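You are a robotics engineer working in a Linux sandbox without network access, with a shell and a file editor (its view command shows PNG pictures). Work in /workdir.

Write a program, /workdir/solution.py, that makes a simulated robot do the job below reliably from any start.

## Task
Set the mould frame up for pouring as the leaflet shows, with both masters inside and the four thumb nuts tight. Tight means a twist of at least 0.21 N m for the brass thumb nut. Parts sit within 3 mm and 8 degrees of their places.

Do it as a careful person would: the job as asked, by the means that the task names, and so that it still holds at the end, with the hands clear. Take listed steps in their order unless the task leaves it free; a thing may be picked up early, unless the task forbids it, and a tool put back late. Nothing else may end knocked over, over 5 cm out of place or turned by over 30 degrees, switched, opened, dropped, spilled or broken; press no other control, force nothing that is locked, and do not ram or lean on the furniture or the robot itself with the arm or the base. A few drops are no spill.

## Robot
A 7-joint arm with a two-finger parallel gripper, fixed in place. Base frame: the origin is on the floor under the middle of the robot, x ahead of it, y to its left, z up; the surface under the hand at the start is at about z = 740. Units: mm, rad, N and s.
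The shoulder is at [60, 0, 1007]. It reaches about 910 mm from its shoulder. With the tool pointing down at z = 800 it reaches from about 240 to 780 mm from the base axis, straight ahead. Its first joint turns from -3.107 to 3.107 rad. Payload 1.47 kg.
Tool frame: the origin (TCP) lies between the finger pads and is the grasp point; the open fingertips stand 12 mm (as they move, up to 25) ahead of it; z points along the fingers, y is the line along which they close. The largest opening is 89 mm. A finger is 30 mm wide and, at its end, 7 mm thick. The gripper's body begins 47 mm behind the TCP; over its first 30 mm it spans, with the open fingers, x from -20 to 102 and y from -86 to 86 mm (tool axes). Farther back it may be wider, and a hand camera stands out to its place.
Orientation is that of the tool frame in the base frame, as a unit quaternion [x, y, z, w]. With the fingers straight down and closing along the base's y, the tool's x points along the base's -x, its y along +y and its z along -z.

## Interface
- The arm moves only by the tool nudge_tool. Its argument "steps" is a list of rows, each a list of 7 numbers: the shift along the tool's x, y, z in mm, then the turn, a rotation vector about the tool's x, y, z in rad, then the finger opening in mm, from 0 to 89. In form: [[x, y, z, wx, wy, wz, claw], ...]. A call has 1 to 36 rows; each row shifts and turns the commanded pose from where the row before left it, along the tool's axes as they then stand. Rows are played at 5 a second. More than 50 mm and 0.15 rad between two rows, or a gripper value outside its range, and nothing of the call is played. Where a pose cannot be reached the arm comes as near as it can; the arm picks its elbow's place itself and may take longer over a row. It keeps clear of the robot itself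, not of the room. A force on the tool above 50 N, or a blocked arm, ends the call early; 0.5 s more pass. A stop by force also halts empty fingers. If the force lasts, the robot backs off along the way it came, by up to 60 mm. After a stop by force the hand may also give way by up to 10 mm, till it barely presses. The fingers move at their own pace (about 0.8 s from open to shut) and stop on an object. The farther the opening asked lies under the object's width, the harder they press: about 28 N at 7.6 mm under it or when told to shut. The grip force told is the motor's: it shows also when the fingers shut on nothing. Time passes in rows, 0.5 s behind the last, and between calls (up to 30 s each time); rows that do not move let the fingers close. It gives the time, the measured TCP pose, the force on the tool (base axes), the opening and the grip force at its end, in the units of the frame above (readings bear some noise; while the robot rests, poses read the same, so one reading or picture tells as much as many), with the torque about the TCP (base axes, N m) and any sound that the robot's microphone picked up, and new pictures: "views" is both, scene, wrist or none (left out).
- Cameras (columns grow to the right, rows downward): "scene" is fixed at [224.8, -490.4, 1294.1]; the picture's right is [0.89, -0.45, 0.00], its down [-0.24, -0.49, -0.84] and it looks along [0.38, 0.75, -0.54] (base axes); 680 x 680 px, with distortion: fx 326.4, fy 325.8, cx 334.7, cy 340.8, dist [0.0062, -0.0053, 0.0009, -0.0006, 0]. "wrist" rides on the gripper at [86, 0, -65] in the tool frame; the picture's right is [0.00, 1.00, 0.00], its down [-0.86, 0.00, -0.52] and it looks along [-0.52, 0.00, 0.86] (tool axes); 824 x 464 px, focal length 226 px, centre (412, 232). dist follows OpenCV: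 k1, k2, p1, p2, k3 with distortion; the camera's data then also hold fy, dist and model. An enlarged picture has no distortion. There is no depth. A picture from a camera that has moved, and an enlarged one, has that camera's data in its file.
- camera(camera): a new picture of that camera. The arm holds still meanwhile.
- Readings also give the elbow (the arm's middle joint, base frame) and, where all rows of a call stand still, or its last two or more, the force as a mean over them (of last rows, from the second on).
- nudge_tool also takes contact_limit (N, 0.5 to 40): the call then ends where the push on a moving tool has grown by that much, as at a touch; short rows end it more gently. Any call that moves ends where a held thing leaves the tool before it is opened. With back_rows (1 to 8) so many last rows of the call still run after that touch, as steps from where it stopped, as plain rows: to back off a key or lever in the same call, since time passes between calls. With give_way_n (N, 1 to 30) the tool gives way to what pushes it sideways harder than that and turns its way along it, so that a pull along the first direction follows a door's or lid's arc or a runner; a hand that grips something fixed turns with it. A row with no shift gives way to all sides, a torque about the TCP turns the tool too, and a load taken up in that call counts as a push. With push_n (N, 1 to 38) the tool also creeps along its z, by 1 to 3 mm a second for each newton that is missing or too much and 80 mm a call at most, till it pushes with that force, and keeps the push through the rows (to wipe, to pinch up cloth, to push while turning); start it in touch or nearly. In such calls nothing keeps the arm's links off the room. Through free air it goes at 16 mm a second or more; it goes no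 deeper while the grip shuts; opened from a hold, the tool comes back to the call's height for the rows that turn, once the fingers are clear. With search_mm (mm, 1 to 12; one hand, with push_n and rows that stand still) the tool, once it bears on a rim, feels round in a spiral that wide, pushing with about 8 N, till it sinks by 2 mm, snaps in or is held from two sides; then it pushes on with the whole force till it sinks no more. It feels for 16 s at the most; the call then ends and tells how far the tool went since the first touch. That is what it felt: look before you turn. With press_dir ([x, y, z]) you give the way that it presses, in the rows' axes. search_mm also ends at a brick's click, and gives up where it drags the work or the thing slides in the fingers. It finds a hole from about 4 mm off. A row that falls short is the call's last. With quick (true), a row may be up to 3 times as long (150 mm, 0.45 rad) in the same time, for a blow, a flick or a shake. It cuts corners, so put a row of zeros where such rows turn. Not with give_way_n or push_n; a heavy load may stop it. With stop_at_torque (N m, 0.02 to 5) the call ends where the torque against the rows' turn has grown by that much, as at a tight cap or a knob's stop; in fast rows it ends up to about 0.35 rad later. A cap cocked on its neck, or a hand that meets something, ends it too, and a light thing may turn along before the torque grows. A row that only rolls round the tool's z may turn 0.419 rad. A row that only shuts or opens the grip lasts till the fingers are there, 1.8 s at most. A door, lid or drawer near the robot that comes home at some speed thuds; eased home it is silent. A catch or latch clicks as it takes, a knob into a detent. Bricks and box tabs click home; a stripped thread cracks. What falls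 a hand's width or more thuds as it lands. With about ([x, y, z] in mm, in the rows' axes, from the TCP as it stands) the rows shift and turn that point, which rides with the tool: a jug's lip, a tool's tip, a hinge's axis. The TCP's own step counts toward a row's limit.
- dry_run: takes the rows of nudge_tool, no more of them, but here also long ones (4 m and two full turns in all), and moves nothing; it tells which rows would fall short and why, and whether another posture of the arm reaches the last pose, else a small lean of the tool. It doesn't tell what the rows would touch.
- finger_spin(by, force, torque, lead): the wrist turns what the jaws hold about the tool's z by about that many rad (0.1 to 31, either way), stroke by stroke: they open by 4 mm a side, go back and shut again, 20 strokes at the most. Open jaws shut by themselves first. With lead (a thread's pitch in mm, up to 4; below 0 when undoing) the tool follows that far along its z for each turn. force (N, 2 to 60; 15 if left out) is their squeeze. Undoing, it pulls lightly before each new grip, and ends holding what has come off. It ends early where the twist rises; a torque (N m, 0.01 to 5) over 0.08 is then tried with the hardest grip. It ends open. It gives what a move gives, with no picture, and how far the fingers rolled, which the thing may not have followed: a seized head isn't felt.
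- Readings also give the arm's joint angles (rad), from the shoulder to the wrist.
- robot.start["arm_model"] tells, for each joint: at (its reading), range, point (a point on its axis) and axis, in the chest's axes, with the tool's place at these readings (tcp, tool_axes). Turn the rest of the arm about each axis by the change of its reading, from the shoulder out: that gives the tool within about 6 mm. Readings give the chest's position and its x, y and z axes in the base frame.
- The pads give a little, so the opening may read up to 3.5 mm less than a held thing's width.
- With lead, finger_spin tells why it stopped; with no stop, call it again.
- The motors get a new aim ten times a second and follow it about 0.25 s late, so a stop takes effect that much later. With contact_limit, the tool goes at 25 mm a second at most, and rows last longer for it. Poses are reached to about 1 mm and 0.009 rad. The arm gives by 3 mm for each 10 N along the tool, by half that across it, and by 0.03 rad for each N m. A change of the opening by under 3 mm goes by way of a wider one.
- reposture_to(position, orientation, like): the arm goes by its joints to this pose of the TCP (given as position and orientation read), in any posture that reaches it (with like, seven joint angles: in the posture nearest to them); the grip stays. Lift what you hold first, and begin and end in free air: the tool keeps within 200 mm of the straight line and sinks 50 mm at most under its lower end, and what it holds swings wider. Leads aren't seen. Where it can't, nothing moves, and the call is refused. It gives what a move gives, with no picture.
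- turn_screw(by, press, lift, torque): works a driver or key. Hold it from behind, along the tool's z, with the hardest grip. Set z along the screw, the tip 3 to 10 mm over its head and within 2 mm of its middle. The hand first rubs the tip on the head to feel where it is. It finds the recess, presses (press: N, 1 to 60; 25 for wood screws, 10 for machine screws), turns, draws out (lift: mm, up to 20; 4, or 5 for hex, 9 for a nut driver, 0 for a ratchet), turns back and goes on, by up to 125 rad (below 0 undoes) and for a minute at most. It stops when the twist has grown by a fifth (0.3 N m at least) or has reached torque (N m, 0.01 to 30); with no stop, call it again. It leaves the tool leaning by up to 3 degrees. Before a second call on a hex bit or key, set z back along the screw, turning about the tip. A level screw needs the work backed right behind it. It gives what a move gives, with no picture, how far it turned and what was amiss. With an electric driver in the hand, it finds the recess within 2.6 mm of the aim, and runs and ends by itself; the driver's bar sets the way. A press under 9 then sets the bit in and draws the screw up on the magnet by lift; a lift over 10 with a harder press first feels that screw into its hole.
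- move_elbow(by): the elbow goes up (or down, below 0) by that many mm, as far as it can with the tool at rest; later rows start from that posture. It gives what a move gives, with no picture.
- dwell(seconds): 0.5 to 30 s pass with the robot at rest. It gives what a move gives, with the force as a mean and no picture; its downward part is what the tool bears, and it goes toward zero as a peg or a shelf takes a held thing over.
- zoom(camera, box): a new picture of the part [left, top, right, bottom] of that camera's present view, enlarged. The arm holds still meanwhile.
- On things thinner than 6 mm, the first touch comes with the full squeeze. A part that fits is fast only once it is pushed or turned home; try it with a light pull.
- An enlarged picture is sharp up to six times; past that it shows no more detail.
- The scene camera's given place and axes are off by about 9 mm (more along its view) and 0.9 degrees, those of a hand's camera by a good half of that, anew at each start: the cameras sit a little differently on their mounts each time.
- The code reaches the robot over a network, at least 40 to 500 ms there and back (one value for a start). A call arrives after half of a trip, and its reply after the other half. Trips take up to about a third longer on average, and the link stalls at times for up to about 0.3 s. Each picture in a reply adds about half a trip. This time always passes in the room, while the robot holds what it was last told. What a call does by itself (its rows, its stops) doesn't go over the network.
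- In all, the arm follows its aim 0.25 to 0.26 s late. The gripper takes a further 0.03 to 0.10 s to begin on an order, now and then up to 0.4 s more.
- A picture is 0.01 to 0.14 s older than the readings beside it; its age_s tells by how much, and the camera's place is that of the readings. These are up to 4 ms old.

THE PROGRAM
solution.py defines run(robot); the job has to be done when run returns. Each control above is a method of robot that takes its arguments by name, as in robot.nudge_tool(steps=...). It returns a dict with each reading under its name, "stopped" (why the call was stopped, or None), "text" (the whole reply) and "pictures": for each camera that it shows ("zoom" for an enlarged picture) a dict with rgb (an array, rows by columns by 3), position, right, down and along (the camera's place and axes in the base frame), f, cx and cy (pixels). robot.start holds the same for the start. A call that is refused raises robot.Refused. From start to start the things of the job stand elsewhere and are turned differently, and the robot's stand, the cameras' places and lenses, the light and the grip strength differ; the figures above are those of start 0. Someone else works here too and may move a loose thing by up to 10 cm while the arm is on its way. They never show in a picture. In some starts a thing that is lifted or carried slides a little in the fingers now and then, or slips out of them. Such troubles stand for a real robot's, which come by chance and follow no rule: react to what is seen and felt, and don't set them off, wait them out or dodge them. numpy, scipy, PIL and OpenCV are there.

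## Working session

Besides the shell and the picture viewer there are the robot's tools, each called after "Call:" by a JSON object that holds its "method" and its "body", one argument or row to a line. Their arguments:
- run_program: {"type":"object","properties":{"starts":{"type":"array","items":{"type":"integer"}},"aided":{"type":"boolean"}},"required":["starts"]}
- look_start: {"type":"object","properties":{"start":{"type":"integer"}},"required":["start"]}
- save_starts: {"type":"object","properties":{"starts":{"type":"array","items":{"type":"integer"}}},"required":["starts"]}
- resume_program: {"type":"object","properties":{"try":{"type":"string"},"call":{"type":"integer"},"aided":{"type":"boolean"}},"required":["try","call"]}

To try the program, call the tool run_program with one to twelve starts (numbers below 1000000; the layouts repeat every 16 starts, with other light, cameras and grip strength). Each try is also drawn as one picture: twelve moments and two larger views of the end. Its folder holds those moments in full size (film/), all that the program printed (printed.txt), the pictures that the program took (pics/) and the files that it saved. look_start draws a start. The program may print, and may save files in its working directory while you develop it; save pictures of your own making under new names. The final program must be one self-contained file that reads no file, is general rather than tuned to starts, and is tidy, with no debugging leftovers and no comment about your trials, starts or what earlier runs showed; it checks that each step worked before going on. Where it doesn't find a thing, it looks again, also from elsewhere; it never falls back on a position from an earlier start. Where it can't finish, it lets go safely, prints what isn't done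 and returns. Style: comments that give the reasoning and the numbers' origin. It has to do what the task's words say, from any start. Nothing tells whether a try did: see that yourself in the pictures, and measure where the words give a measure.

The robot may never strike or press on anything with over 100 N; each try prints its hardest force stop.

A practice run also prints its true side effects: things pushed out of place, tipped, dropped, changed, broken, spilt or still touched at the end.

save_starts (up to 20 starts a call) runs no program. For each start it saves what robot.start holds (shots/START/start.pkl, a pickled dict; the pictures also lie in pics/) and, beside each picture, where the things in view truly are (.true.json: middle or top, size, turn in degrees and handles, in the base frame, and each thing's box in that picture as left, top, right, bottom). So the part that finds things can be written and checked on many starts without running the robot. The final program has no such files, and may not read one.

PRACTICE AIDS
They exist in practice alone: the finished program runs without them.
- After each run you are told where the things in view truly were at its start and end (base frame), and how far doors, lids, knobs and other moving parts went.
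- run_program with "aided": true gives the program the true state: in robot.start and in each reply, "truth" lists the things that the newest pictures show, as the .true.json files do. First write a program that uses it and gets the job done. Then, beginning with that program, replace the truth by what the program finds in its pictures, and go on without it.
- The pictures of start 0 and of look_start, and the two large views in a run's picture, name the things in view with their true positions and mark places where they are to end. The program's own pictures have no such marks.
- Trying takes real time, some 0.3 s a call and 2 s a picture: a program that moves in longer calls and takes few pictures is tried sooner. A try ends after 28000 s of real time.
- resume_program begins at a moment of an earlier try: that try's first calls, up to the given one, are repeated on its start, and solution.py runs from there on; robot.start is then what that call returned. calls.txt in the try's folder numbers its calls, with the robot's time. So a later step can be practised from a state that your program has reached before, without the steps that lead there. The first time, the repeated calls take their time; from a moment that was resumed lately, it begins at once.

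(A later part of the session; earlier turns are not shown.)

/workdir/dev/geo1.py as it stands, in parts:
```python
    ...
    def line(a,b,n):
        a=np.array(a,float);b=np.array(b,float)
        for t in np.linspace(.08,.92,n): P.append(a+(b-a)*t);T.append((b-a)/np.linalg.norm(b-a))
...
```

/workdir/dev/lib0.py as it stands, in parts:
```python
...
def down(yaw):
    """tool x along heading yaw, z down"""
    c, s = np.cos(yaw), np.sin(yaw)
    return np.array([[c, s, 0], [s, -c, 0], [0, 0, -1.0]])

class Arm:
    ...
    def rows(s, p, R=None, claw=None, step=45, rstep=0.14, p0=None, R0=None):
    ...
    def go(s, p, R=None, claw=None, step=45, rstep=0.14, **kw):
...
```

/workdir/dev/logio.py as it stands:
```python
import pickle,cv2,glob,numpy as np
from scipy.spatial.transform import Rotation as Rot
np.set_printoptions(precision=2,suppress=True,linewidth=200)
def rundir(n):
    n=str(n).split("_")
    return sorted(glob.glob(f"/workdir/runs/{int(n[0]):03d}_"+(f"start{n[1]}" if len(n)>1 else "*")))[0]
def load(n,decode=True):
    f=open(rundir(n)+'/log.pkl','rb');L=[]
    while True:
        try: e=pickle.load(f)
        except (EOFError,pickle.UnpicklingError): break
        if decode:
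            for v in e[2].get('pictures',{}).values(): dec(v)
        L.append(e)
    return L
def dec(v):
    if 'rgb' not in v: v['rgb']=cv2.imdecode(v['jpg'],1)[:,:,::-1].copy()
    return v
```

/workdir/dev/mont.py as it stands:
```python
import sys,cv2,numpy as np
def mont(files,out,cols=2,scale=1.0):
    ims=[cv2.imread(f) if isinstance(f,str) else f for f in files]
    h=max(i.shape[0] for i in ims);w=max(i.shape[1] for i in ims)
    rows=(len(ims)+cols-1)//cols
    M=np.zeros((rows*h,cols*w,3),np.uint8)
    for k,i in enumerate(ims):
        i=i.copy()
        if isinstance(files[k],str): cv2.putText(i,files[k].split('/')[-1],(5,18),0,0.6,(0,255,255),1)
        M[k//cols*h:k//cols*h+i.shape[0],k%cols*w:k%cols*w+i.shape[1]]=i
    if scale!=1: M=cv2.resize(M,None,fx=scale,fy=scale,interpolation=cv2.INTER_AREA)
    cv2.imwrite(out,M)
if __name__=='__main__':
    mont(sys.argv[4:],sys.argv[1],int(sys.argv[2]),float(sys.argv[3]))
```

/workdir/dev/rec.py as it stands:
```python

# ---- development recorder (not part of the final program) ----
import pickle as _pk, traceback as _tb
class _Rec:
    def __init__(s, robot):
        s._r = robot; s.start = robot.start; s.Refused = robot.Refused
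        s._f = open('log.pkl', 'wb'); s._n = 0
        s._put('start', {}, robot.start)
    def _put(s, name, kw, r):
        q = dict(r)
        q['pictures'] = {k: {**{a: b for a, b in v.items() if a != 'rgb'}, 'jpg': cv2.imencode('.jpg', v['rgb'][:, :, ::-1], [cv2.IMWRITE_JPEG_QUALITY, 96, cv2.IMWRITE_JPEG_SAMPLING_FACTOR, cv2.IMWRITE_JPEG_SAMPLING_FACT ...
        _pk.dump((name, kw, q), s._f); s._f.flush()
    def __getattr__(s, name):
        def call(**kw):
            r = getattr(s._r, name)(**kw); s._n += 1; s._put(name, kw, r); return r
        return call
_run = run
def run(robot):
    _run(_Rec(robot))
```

```bash
cd /workdir
cat dev/lib0.py > solution.py; cat >> solution.py <<'EOF'

def run(robot):
    np.set_printoptions(precision=1,suppress=True,linewidth=200)
    a = Arm(robot)
    sc = robot.start['pictures']['scene']
    P = sc['position']+sc['along']*520
    a.go([380,0,1030], down(np.radians(90)))
    a.go([380,0,1030], down(np.radians(0)))
    a.go([380,0,1030], down(np.radians(-100)))
    def shot(k=3.0, dy=-50):
        h=340/k
        robot.zoom(camera='scene', box=[335-h,341-h+dy,335+h,341+h+dy])
    x=-sc['along']; z=sc['down']; R=Rot.from_matrix(np.stack([x,np.cross(z,x),z],1)).as_matrix()
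    for RR in (R, R@Rot.from_rotvec([0,0,-np.pi/2]).as_matrix()):
        for c in (89,45,14):
            a.go(P,RR,c); robot.dwell(seconds=1); shot()
        shot(6,-15)
    a.go([430,0,900], down(np.radians(-90)))
    print(a.last['joint angles'])
    def rd():
        r=robot.dwell(seconds=0.5); return np.array(r['position']), Rot.from_matrix(Rot.from_quat(r['orientation']).as_matrix()@a.R.T).as_rotvec()*1000
    for ax in range(3):
        out=[]
        for d in [0.3]*10+[-0.3]*14:
            e=np.zeros(3);e[ax]=d
            r=a.go(a.p+e); out.append(np.array(r['position'])-a.p)
        print(np.round(out,1).T)
    for via in ([0,0,10],[6,6,10]):
      for ax in range(2):
        out=[]
        for d in [0,0,0]+[0.3]*8+[-0.3]*8:
            e=np.zeros(3);e[ax]=d
            p=a.p+e
            r=robot.nudge_tool(steps=a.rows(p+via)+a.rows(p+via,p0=p+via)+a.rows(p,p0=p+via,step=5)); a.p=p; out.append(np.array(r['position'])-a.p)
        print(np.round(out,1).T)
    for i in range(6):
        r=a.go(a.p+[0,0,-15 if i<4 else 30]); p,w=rd(); print((r['position']-a.p).round(1),(p-a.p).round(1),w.round(1))
    r=robot.dry_run(steps=a.rows([500,0,770],down(0),step=1000,rstep=3)); print(r)
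EOF
cat dev/rec.py >> solution.py
```

```text
(no output)
```

Call:
{"method": "run_program", "body": {
  "starts": [0]
}}

```text
start 0: the program ran to its end; ended at 209 s after 185 calls; force stops 0; side effects: none; picture: runs/007_start0/film.png
truly, at the start (base frame, mm): mould frame base middle [435.0, 274.0, 788.0], turned -53.0 degrees; toadstool master middle [262.0, 209.0, 762.0], turned -45.0 degrees; acorn master middle [318.0, 188.0, 762.0], turned 17.0 degrees; blue register key middle [219.0, 302.0, 751.0], turned -161.0 degrees; blue register key middle [789.0, 85.0, 751.0], turned 173.0 degrees; blue register key middle [384.0, 116.0, 751.0], turned -151.0 degrees; blue register key middle [675.0, 112.0, 751.0], turned -26.0 degrees; slotted corner post middle [299.0, 251.0, 770.0], turned 47.0 degrees; slotted corner post middle [180.0, 354.0, 770.0], turned 156.0 degrees; slotted corner post middle [234.0, 508.0, 770.0], turned 26.0 degrees; slotted corner post middle [364.0, 160.0, 770.0], turned 47.0 degrees; short acrylic wall middle [516.0, 116.0, 778.0], turned -49.0 degrees; short acrylic wall middle [543.0, 140.0, 778.0], turned -49.0 degrees; long acrylic wall middle [571.0, 165.0, 778.0], turned -49.0 degrees; long acrylic wall middle [599.0, 189.0, 778.0], turned -49.0 degrees; teal top plate middle [300.0, 409.0, 758.0], turned -45.0 degrees
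truly, at the end (base frame, mm): mould frame base middle [435.0, 274.0, 788.0], turned -53.0 degrees; toadstool master middle [262.0, 209.0, 762.0], turned -45.0 degrees; acorn master middle [318.0, 188.0, 762.0], turned 17.0 degrees; blue register key middle [219.0, 302.0, 751.0], turned -161.0 degrees; blue register key middle [789.0, 85.0, 751.0], turned 173.0 degrees; blue register key middle [384.0, 116.0, 751.0], turned -151.0 degrees; blue register key middle [675.0, 112.0, 751.0], turned -26.0 degrees; slotted corner post middle [299.0, 251.0, 770.0], turned 47.0 degrees; slotted corner post middle [180.0, 354.0, 770.0], turned 156.0 degrees; slotted corner post middle [234.0, 508.0, 770.0], turned 26.0 degrees; slotted corner post middle [364.0, 160.0, 770.0], turned 47.0 degrees; short acrylic wall middle [516.0, 116.0, 778.0], turned -49.0 degrees; short acrylic wall middle [543.0, 140.0, 778.0], turned -49.0 degrees; long acrylic wall middle [571.0, 165.0, 778.0], turned -49.0 degrees; long acrylic wall middle [599.0, 189.0, 778.0], turned -49.0 degrees; teal top plate middle [300.0, 409.0, 758.0], turned -45.0 degrees
  0.1  0.3  0.3  0.3  0.3 -0.6 -0.5  0.2  0.1  0.1  0.7]
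 [ 0.3  0.3  0.3  0.3  0.3  0.3  0.5  0.4  0.2  0.1  0.2  0.3  0.4  0.5  0.3  0.3  0.3  0.3  0.2  0.2  0.5  0.5  0.5 -0.5]]
[[-0.2 -0.2  0.   0.6  0.6  0.6  0.1  1.2  1.2  1.2  1.2  1.2  1.2  0.5  0.6  0.1  0.1  0.1  0.1  0.5  0.6  0.6 -0.4 -0.4]
 [ 0.1 -0.2  0.2  0.6  0.3  0.   1.   0.4  0.1 -0.2  0.1  0.4  0.7 -0.2  0.2 -0.5 -0.2  0.2  0.5 -0.5  0.   0.2  1.   1.3]
 [ 0.4  0.3 -0.3  0.  -0.1  0.  -0.1 -0.2 -0.2 -0.2 -0.2 -0.2 -0.2 -0.1 -0.1 -0.1 -0.1 -0.1 -0.1  0.1  0.9 -0.2 -0.1 -0.2]]
[[-0.4  0.   0.   0.   0.   0.   0.   1.   0.9  0.8  0.7  0.7  0.2  0.3  0.3  0.3 -0.5 -0.4 -0.4 -0.4 -0.3 -0.1 -0.1 -0.2]
 [ 1.3 -0.2 -0.1 -0.1 -0.1  0.1  0.1  0.8  0.7  0.8  0.8  0.8 -0.3 -0.2 -0.2 -0.2  0.4  0.3  0.3  0.4  0.2  0.2  0.2  0.2]
 [-0.5  0.4  0.  -0.3 -0.6  0.3 -0.1 -0.8 -1.   0.1  0.3  0.6 -0.1  0.3  0.6  0.9 -0.2  0.2  0.4  0.8 -0.3  0.2  0.5  0.8]]
[[ 0.3  0.4  0.3 -0.5 -0.3 -0.1  0.1  0.1  0.3  0.5 -0.3  0.1  0.4  0.2  0.1  0.5  0.1  0.3  0.3]
 [ 1.   0.8  0.8  0.5  0.4  0.1  0.5  0.4  0.6  0.7  0.8  0.8  0.7  0.1 -0.1  1.   1.2 -0.1  0.7]
 [ 0.1  0.9 -0.1 -0.4 -0.  -1.6 -0.9 -0.7  0.3  0.2 -0.  -0.2  0.1 -0.4  0.1 -0.7 -1.1 -0.8 -0.4]]
[[ 0.6  0.5 -0.3  0.2  0.2 -0.2  0.2 -0.6  0.2 -0.3 -0.3  0.2 -0.2  0.6 -0.2 -0.2  0.5  0.8 -0.4]
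 [ 0.4  0.8  1.1  0.6  1.   0.3  0.3 -0.3  0.  -0.3  0.7 -0.1  0.3  0.3  0.3  0.8  0.4  0.6  0.8]
 [-0.6 -0.4 -0.3 -0.  -1.  -0.5 -1.1  0.6 -0.   0.4 -0.2  0.1 -0.3 -0.2  0.3 -0.3  0.1  0.2  0.1]]
[[ 0.4  0.3  0.2 -0.2 -0.2 -0.8 -0.3  0.7  0.6 -0.2 -0.6  0.1  0.1 -0.1  0.2  0.  -0.1  0.4 -0.4]
 [-0.1  0.1 -0.3  0.3  1.2  0.8  0.1 -0.2 -0.6  0.9  0.6  0.2  0.4  0.6  0.4  0.3 -0.2  0.3  0.9]
 [-0.2  0.4  0.3  0.5  0.8  0.9  1.   0.5  0.6  0.4  1.8  0.8  1.5  1.7  1.7  0.3  1.8  1.5  2. ]]
[[ 0.3  0.8  1.1  0.6  0.4  0.   0.1  0.2  0.2  0.1 -0.4  0.1  0.3  0.8  0.7  0.1  1.5  0.3  0.1]
 [ 0.6  0.   0.4 -0.3  0.4  0.1  1.2  0.1  1.5  0.1  0.7  0.2  0.5 -0.2  0.3 -1.2 -0.3 -0.1  0.4]
 [ 1.4  2.2  2.5  2.8  2.8  2.3  2.5  2.7  2.4  3.1  3.6  3.1  2.4  3.4  3.7  4.   4.3  4.5  4.1]]
[-0.4  0.   4.9] [-0.2  0.   5.1] [ 0.   0.  -2.8]
[0.6 0.  4. ] [ 0.5 -0.3  4. ] [ 0.   0.  -2.8]
[-0.4  0.3  5. ] [-0.6  0.   5. ] [ 0.   0.  -2.8]
[-0.1  0.   4.1] [-0.3  0.   4.2] [ 0.   0.  -2.8]
[-1.  -0.8  3.2] [-0.6 -0.8  3.4] [ 0.   0.  -2.8]
[ 0.9 -1.5  4.1] [ 0.9 -1.5  3.7] [ 0.   0.  -2.8]
{'stopped': None, 'text': 'every row is in reach', 'every row is in reach': '', 'pictures': {}}
```

```bash
cd /workdir/dev; python3 - <<'EOF'
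from logio import *
from mont import mont
L=load(7);out=[]
for n,kw,r in L:
    if 'position' in r: last=r
    if n=='zoom':
        w=r['pictures']['zoom'];R=Rot.from_quat(last['orientation']).as_matrix();p=np.array(last['position'])
        C=np.stack([w['right'],w['down'],w['along']],1)
        ax=1 if len(out)<4 else 0
        big=w['f']>1500
        s=4.8 if big else 2
        gx,gz=np.meshgrid((np.arange(480)-240)/s,(np.arange(640)-(480 if big else 560))/s)
        d=(p+gx[...,None]*R[:,ax]+gz[...,None]*R[:,2]-w['position'])@C
        im=cv2.remap(w['rgb'][:,:,::-1],(d[...,0]/d[...,2]*w['f']+w['cx']-.5).astype('f4'),(d[...,1]/d[...,2]*w['f']+w['cy']-.5).astype('f4'),1)
        im=(255*(im/255.)**.6).astype('u1');o=im.copy();st=10 if big else 20
        for v in range(-300,300,st):
            cv2.line(o,(int(240+v*s),0),(int(240+v*s),640),(0,0,255) if v%100==0 else (255,0,0));y=int((480 if big else 560)+v*s);cv2.line(o,(0,y),(480,y),(0,0,255) if v%100==0 else (255,0,0))
        out.append(cv2.addWeighted(im,.7,o,.3,0))
mont(out,'../pics/m1.png',4)
EOF
```

```text
(no output)
```

View /workdir/pics/m1.png

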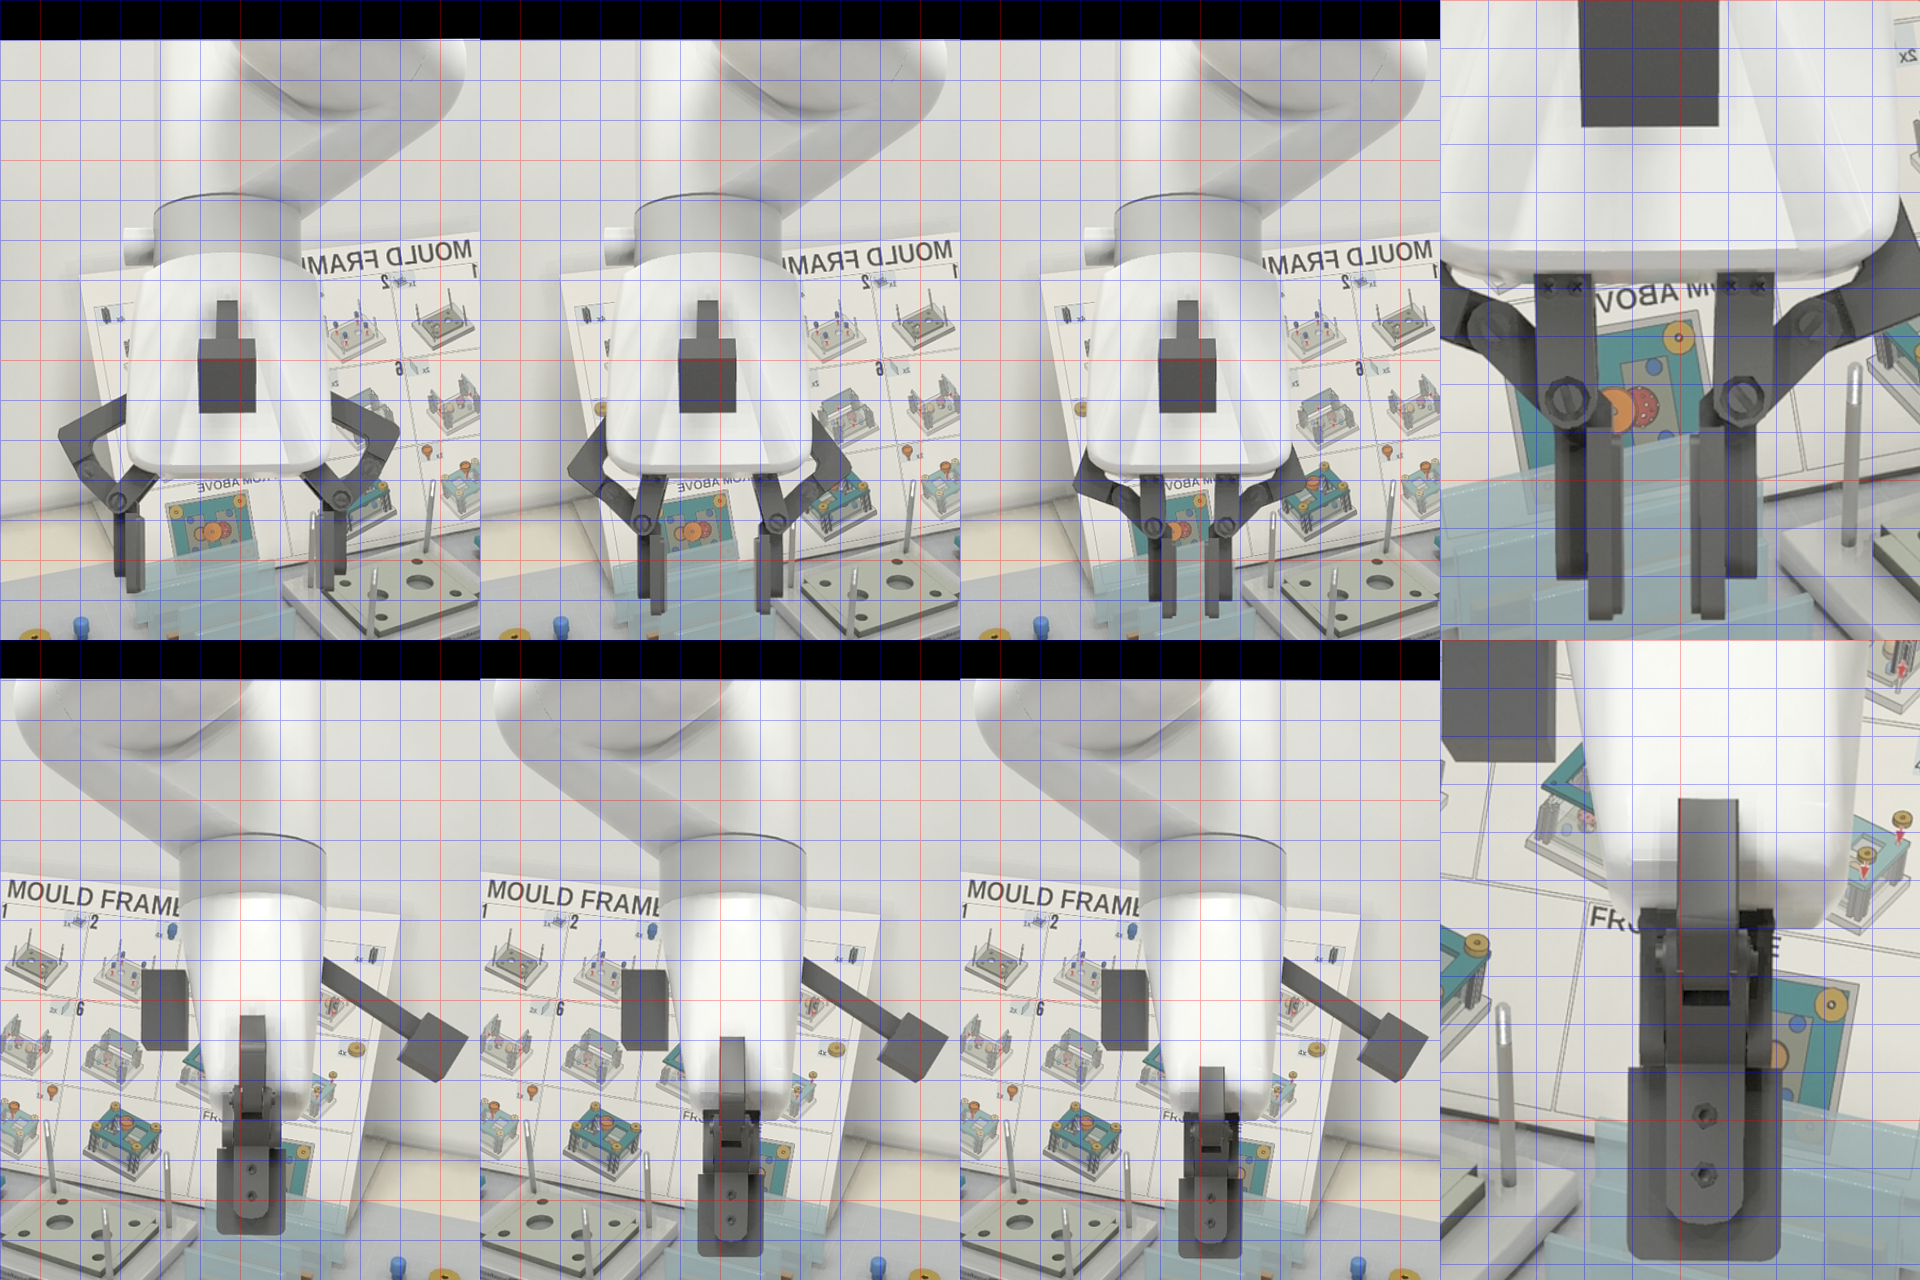

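```bash
cd /workdir
mkdir -p dev/src; cat > dev/build.sh <<'EOF'
#!/bin/bash
# usage: build.sh [final | extra files...]
cd /workdir
cat dev/src/*.py > dev/sol.py
if [ "$1" = final ]; then cp dev/sol.py solution.py; else cat dev/sol.py "$@" dev/rec.py > solution.py; fi
python3 -m py_compile solution.py && wc -l solution.py
EOF
chmod +x dev/build.sh
cat > dev/src/a_head.py <<'EOF'
"""Sets the mould frame up for pouring, in the leaflet's order.

Keys, masters, corner posts, short walls, long walls, top plate, thumb nuts, funnel.

All finding is done with the wrist camera, whose mount is first calibrated on the mould's floor. Things are found
roughly by colour in wide pictures, then to a few tenths of a millimetre by fitting their outline in enlarged ones.
Each part is looked at before the grasp, in the fingers and in its place. Units: mm, rad, N, s.
"""
import itertools

import cv2
import numpy as np
from scipy.optimize import least_squares
from scipy.spatial import ConvexHull
from scipy.spatial.transform import Rotation

X, Y, Z = np.eye(3)
DEG = np.pi / 180


class Trouble(Exception):
    """A step did not work out; the text says which and how."""


# ---------------------------------------------------------------------------------------------------------------------
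# Geometry
# ---------------------------------------------------------------------------------------------------------------------

def norm(v):
    return np.linalg.norm(v, axis=-1)


def unit(v):
    return v / np.maximum(norm(v), 1e-9)[..., None]


def wrap(angle, period=2 * np.pi):
    return (angle + period / 2) % period - period / 2


def turn(vector):
    return cv2.Rodrigues(np.asarray(vector, float))[0]


def turn_vector(matrix):
    return Rotation.from_matrix(matrix).as_rotvec()


def level(angle):
    """The horizontal unit vector with this heading."""
    return np.array([np.cos(angle), np.sin(angle), 0.0])


def heading(v):
    return np.arctan2(v[1], v[0])


class Pose:
    """A rigid frame: place p and axes R (as columns). Calling it takes points from that frame to its parent."""

    def __init__(self, p=(0, 0, 0), R=np.eye(3)):
        self.p, self.R = np.array(p, float), np.array(R, float)

    def __call__(self, points):
        return np.asarray(points, float) @ self.R.T + self.p

    def __matmul__(self, other):
        return Pose(self(other.p), self.R @ other.R)

    def inv(self):
        return Pose(-self.p @ self.R, self.R.T)

    def shifted(self, by):
        return Pose(self.p + by, self.R)

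    def turned(self, vector, about):
        R = turn(vector)
        return Pose(R @ (self.p - about) + about, R @ self.R)

    @property
    def yaw(self):
        return heading(self.R[:, 0])

    @property
    def lean(self):
        """The angle between its z axis and straight up."""
        return np.arccos(np.clip(self.R[2, 2], -1, 1))


def upright(p, yaw=0.0):
    return Pose(p, turn(Z * yaw))


def tool_axes(yaw, tilt=0.0):
    """Fingers down with the camera toward the heading yaw, then swung by tilt toward the camera's side."""
    return turn(Z * yaw) @ np.diag([1.0, -1.0, -1.0]) @ turn(Y * tilt)


def box(x, y, z):
    """The corners of a box; each extent is (from, to) or a half width."""
    return np.array(list(itertools.product(*[(-e, e) if np.isscalar(e) else e for e in (x, y, z)])), float)


def lathe(*profile, sides=32):
    """The corners of a convex solid of revolution with this (radius, height) profile."""
    ring = np.array([level(a) for a in np.arange(sides) * 2 * np.pi / sides])
    return np.concatenate([ring * r + Z * h for r, h in profile])


class Solid:
    """A shape made of convex pieces, each given by its corners."""

    def __init__(self, *pieces):
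        self.pieces = pieces
        self.hulls = [ConvexHull(piece) for piece in pieces]
        self.planes = [np.unique(hull.equations.round(5), axis=0) for hull in self.hulls]
        self.corners = np.concatenate(pieces)
        self.middle = (self.corners.min(0) + self.corners.max(0)) / 2
        self.size = np.ptp(self.corners, axis=0)

    def hides(self, eye, points, margin=0.0):
        """Which points lie behind the solid, grown by margin, for this eye (all in the solid's frame)."""
        hidden = np.zeros(len(points), bool)
        for planes in self.planes:
            outside = planes[:, :3] @ eye + planes[:, 3] - margin
            closing = (eye - points) @ planes[:, :3].T
            crossing = outside / np.where(abs(closing) < 1e-9, 1e-9, closing)
            enters = np.where(closing >= 0, crossing, 0).max(1)
            leaves = np.where(closing < 0, crossing, 1).min(1)
            hidden |= np.maximum(enters, 0) < np.minimum(leaves, 1)
        return hidden

    def skin(self, spacing):
        """Points that cover the surface, at most about this far apart."""
        points = []
        for piece, hull in zip(self.pieces, self.hulls):
            for a, b, c in piece[hull.simplices]:
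                n = int(max(norm(b - a), norm(c - a), norm(c - b)) / spacing * 1.5) + 1
                i, j = np.nonzero(np.add.outer(np.arange(n + 1), np.arange(n + 1)) <= n)
                points.append(a + np.outer(i / n, b - a) + np.outer(j / n, c - a))
        points = np.concatenate([self.corners] + points)
        return points[np.unique(np.round(points / spacing * 1.3), axis=0, return_index=True)[1]]


EOF
cat > dev/src/c_arm.py <<'EOF'
# ---------------------------------------------------------------------------------------------------------------------
# The arm
# ---------------------------------------------------------------------------------------------------------------------

SHOULDER = np.array([60.0, 0.0, 1007.0])
WIDE_OPEN = 89.0
ROLL_LIMIT = 2.9  # the last joint ends at 3.05 rad either way


def tip_reach(opening):
    """How far the fingertips stand ahead of the TCP: 12 mm when wide open, and they swing on 55 mm links."""
    return np.sqrt(55.0 ** 2 - (opening / 2 - 9.0) ** 2) - 30.0


def bearing(p):
    return heading(p - SHOULDER)


def wrist_point(tool):
    """Where the forearm ends: by the arm model 247 mm behind the TCP and 76 mm off the tool's axis, robot side."""
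    behind = tool.p - 247 * tool.R[:, 2]
    out = level(bearing(behind))
    return behind - 76 * unit(out - tool.R[:, 2] * (out @ tool.R[:, 2]))


def roll_and_swing(tool):
    """The tool's orientation as the wrist's roll (0: camera away from the robot) and a swing from straight down."""
    axis = np.cross(-Z, tool.R[:, 2])
    swing = unit(axis) * np.arctan2(norm(axis), -tool.R[2, 2])
    return wrap(heading(turn(-swing) @ tool.R[:, 0]) - bearing(tool.p)), swing


def in_reach(tool):
    """Upper arm and forearm together are 649 mm long by the arm model; under 180 mm the elbow folds up."""
    wrist = wrist_point(tool) - SHOULDER
    return 165 < norm(wrist) < 643 and norm(wrist[:2]) > 110 and abs(roll_and_swing(tool)[0]) < ROLL_LIMIT


def way_between(a, b, step=45.0):
    """Poses from a to b on a straight line, one for each row, with the wrist rolling the way that its joint allows."""
    (roll_a, swing_a), (roll_b, swing_b) = roll_and_swing(a), roll_and_swing(b)
    for n in itertools.count(max(1, int(np.ceil(norm(b.p - a.p) / step)), int(abs(roll_b - roll_a) / 0.2))):
        way = [a]
        for s in np.arange(1, n + 1) / n:
            p = a.p + s * (b.p - a.p)
            yaw = bearing(p) + roll_a + s * (roll_b - roll_a)
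            way.append(Pose(p, turn(swing_a + s * (swing_b - swing_a)) @ tool_axes(yaw)))
        if all(np.trace(c.R.T @ d.R) > 1 + 2 * np.cos(0.145) for c, d in zip(way, way[1:])):
            return way[1:]


class Arm:
    """Moves the tool by its measured pose and keeps the latest readings."""

    def __init__(self, robot):
        self.robot = robot
        self.claw = WIDE_OPEN
        self.note(robot.start)

    def note(self, reply):
        self.reply = reply
        self.tool = Pose(reply["position"], Rotation.from_quat(reply["orientation"]).as_matrix())
        self.force = np.array(reply.get("mean force", reply["force"]), float)
        self.width = reply["grip_width"]
        return reply["stopped"]

    def play(self, way, **options):
        """Runs the tool through these poses, a row for each; returns why it was stopped, or None."""
        rows = []
        for a, b in zip([self.tool] + way, way):
            step = a.inv() @ b
            rows.append([round(float(v), 5) for v in (*step.p, *turn_vector(step.R), self.claw)])
        for first in range(0, len(rows), 36):
            if self.note(self.robot.nudge_tool(steps=rows[first:first + 36], **options)):
                break
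        return self.reply["stopped"]

    def move(self, goal, step=45.0, **options):
        return self.play(way_between(self.tool, goal, step), **options)

    def rest(self):
        self.note(self.robot.dwell(seconds=0.5))

    def grip(self, opening):
        self.claw = float(np.clip(opening, 0, WIDE_OPEN))
        self.play([self.tool])

    def settle(self, goal, across=0.3, along=0.8, angle=0.004, tries=8, point=(0, 0, 0)):
        """Corrects the pose until this point of the tool is where the goal puts it.

        A move ends some 0.4 mm off at random, and the joints stick on corrections under 1 mm till these add up, so it
        takes a few tries to land within a fit's play.
        """
        for _ in range(tries):
            miss = goal(point) - self.tool(point)
            twist = norm(turn_vector(goal.R @ self.tool.R.T))
            if norm(miss[:2]) < across and abs(miss[2]) < along and twist < angle:
                break
            self.move(goal if twist > angle / 2 else self.tool.shifted(miss))

    def unwind(self):
        """Takes the last joint off its stop, where the roll's sign could not be told from the tool's pose."""
        last = self.reply["joint angles"][6]
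        excess = abs(last) - 2.5
        if excess > 0:
            self.play([self.tool @ Pose(R=turn(-Z * np.sign(last) * excess * s)) for s in np.arange(1, 6) / 5])


EOF
cat > dev/src/d_view.py <<'EOF'
# ---------------------------------------------------------------------------------------------------------------------
# The wrist camera
# ---------------------------------------------------------------------------------------------------------------------

# The camera in the tool frame as the robot's data give it. Its true seat is found anew at each start.
NOMINAL_MOUNT = Pose([86.26, 0, -64.6], turn(-Y * np.arctan2(0.5169, 0.856)) @ turn(Z * np.pi / 2))


class View:
    """One wrist picture, with the tool's pose and the fingers' opening at that moment."""

    def __init__(self, eye, picture, tool, opening):
        self.eye, self.tool, self.opening = eye, tool, opening
        self.rgb = picture["rgb"]
        self.f = picture["f"]
        self.centre = np.array([picture["cx"], picture["cy"]]) - 0.5  # cx and cy count from the first pixel's corner
        self.size = np.array(self.rgb.shape[1::-1])
        axes = np.column_stack([picture["right"], picture["down"], picture["along"]])
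        self.told = Pose(picture["position"], Rotation.from_matrix(axes).as_matrix()) @ NOMINAL_MOUNT.inv()

    @property
    def hand(self):
        """The tool's pose as the mean of the arm's reading and the camera's data, whose noises are independent."""
        half = turn(turn_vector(self.tool.R @ self.told.R.T) * 0.4)
        return Pose((self.told.p - self.eye.offset + self.tool.p) / 2, half @ self.told.R)

    @property
    def camera(self):
        return self.hand @ self.eye.mount

    def project(self, points, camera=None):
        seen = (camera or self.camera).inv()(points)
        return seen[..., :2] / np.maximum(seen[..., 2:], 1.0) * self.f + self.centre

    def rays(self, pixels):
        flat = (np.asarray(pixels, float) - self.centre) / self.f
        return unit(np.concatenate([flat, np.ones_like(flat[..., :1])], -1) @ self.camera.R.T)

    def shows(self, points, border=3):
        """Which points are in the picture and not behind the gripper."""
        pixels = self.project(points)
        shown = ((pixels > border) & (pixels < self.size - 1 - border)).all(-1)
        in_tool = self.hand.inv()(points[shown])
        shown[shown] = ~gripper_solid(round(self.opening)).hides(self.eye.mount.p, in_tool, 0.6)
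        return shown

    def colours(self, pixels, blur=0.7):
        """The picture's colours at these pixels (an array of rows by columns by 2), freed of the colour cast."""
        image = cv2.GaussianBlur(self.rgb.astype(np.float32), (0, 0), blur)
        pixels = pixels.astype(np.float32)
        sampled = cv2.remap(image, pixels[..., 0], pixels[..., 1], cv2.INTER_LINEAR, borderMode=cv2.BORDER_REPLICATE)
        return sampled * self.eye.gains.astype(np.float32)


class Eye:
    """Takes wrist pictures and holds what is learnt about the camera."""

    def __init__(self, arm):
        self.arm = arm
        self.mount = NOMINAL_MOUNT
        self.gains = np.ones(3)
        self.offset = np.zeros(3)  # the camera's data and the arm's readings differ by a constant of about 1 mm
        self.offsets = []
        self.wide = self.view(arm.robot.start["pictures"]["wrist"])

    def view(self, picture):
        view = View(self, picture, self.arm.tool, self.arm.width)
        self.offsets.append(view.told.p - view.tool.p)
        self.offset = np.median(self.offsets, axis=0)
        return view

    def look(self, at=None):
        """A wide picture, or the largest enlargement that holds all the points given."""
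        self.arm.rest()
        if at is None:
            return self.view(self.arm.robot.camera(camera="wrist")["pictures"]["wrist"])
        size = self.wide.size
        pixels = np.clip(self.wide.project(at, self.arm.tool @ self.mount), 0, size)
        low, high = pixels.min(0), pixels.max(0)
        span = size * np.clip(((high - low) / size).max(), 1 / 6, 0.95)  # past six times there is no more detail
        corner = np.clip((low + high - span) / 2, 0, size - span)
        reply = self.arm.robot.zoom(camera="wrist", box=[float(v) for v in (*corner, *(corner + span))])
        return self.view(reply["pictures"]["zoom"])

    def aimed(self, target, yaw, tilt, distance, off_axis=0.0):
        """The tool's pose from which the target is this far away and off_axis (rad) above the picture's middle."""
        R = tool_axes(yaw, tilt)
        return Pose(target - R @ self.mount(distance * np.array([0, -np.sin(off_axis), np.cos(off_axis)])), R)


EOF
cat > dev/src/b_parts.py <<'EOF'
import functools
def gripper_boxes(opening):
    """The hand as boxes (frame, half sizes) in the tool frame, measured in pictures of it from two sides."""
    tip, half = tip_reach(opening), opening / 2

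    def block(x, y, z):
        corners = box(x, y, z)
        return Pose(corners.mean(0)), np.ptp(corners, axis=0) / 2

    def link(a, b, wide):
        a, b = np.array([0, *a]), np.array([0, *b])
        return Pose((a + b) / 2, turn(X * np.arctan2(*(b - a)[:0:-1]))), np.array([wide, norm(b - a) / 2 + 5, 6])

    boxes = [block(22, 52, (-70, -47)), block(38, 52, (-190, -70)),  # body
             block((-57, -30), 25, (-120, -78)),  # connector
             block((66, 110), 16, (-102, -55)), block((30, 80), 6, (-125, -80)),  # camera and its bracket
             block(48, 48, (-300, -190))]  # wrist
    knuckle = np.array([52 + 0.3 * opening, -38 - 0.3 * opening])
    for side in (1, -1):
        inner, outer = (side * (half + 11), tip - 46), (side * (half + 26), tip - 61)
        boxes += [block(15.5, (side * half, side * (half + 7)), (tip - 39, tip)),  # pad
                  block(8, (side * (half + 7), side * (half + 13.5)), (tip - 46, tip - 8)),  # its backing
                  link(inner, (side * 20, -76), 14), link(inner, outer, 9), link(outer, knuckle * (side, 1), 9)]
    return boxes


@functools.cache
def gripper_solid(opening):
    """What the hand's own camera can see of the hand."""
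    boxes = gripper_boxes(opening)
    return Solid(*[frame(box(*half)) for frame, half in boxes[:1] + boxes[6:]])


EOF
cat > dev/t_data.py <<'EOF'

def run(robot):
    arm = Arm(robot); eye = Eye(arm)
    T = robot.start['truth']
    b = [t for t in T if 'base' in t['name']][0]
    B = np.array([*b['centre'][:2], 764.])
    arm.unwind()
    side = np.sign(roll_and_swing(arm.tool)[0])
    be = bearing(arm.tool.p)
    arm.move(Pose(SHOULDER+level(be)*320+Z*70, tool_axes(be+side*2.8))); eye.look()
    be = bearing(B)
    for roll, tilt, dist, off, lat in [(2.7,0,300,0,0),(2.7,0,200,0.1,60),(1.57,-0.35,210,0.1,0),(1.2,0,190,0.3,-50),(0,0.45,220,0,0),(-1.2,0,200,0,-50),(-1.57,0.5,200,0,0),(-2.7,0,200,0.1,-60)]:
        g = eye.aimed(B, be+side*roll, tilt, dist, off)
        g = g.shifted(g.R[:,1]*lat*side); g.p[2]=max(g.p[2],885)
        arm.move(g); eye.look(); eye.look(B+box(85,85,0)*0.9)
        print(np.round(arm.tool.p-g.p,1), end='')
    print(arm.reply['joint angles'])
    n = np.radians(45) if B[1]>150 else 0.
    fw, lf = level(n), level(n+np.pi/2)
    for u, v, roll in [(-300,-110,-2.7),(-330,20,-1.4),(-100,-60,0),(100,-60,0),(270,20,1.4),(250,-110,2.7),(0,-130,2.7)]:
        p = B+lf*u+fw*v; p[2]=960
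        r = norm((p-SHOULDER)[:2]); p[:2] = SHOULDER[:2]+(p-SHOULDER)[:2]*np.clip(r,270,660)/r
        arm.move(Pose(p, tool_axes(bearing(p)+roll))); eye.look()
    print(arm.reply['joint angles'])
EOF
dev/build.sh dev/t_data.py
```

```text
418 solution.py
```

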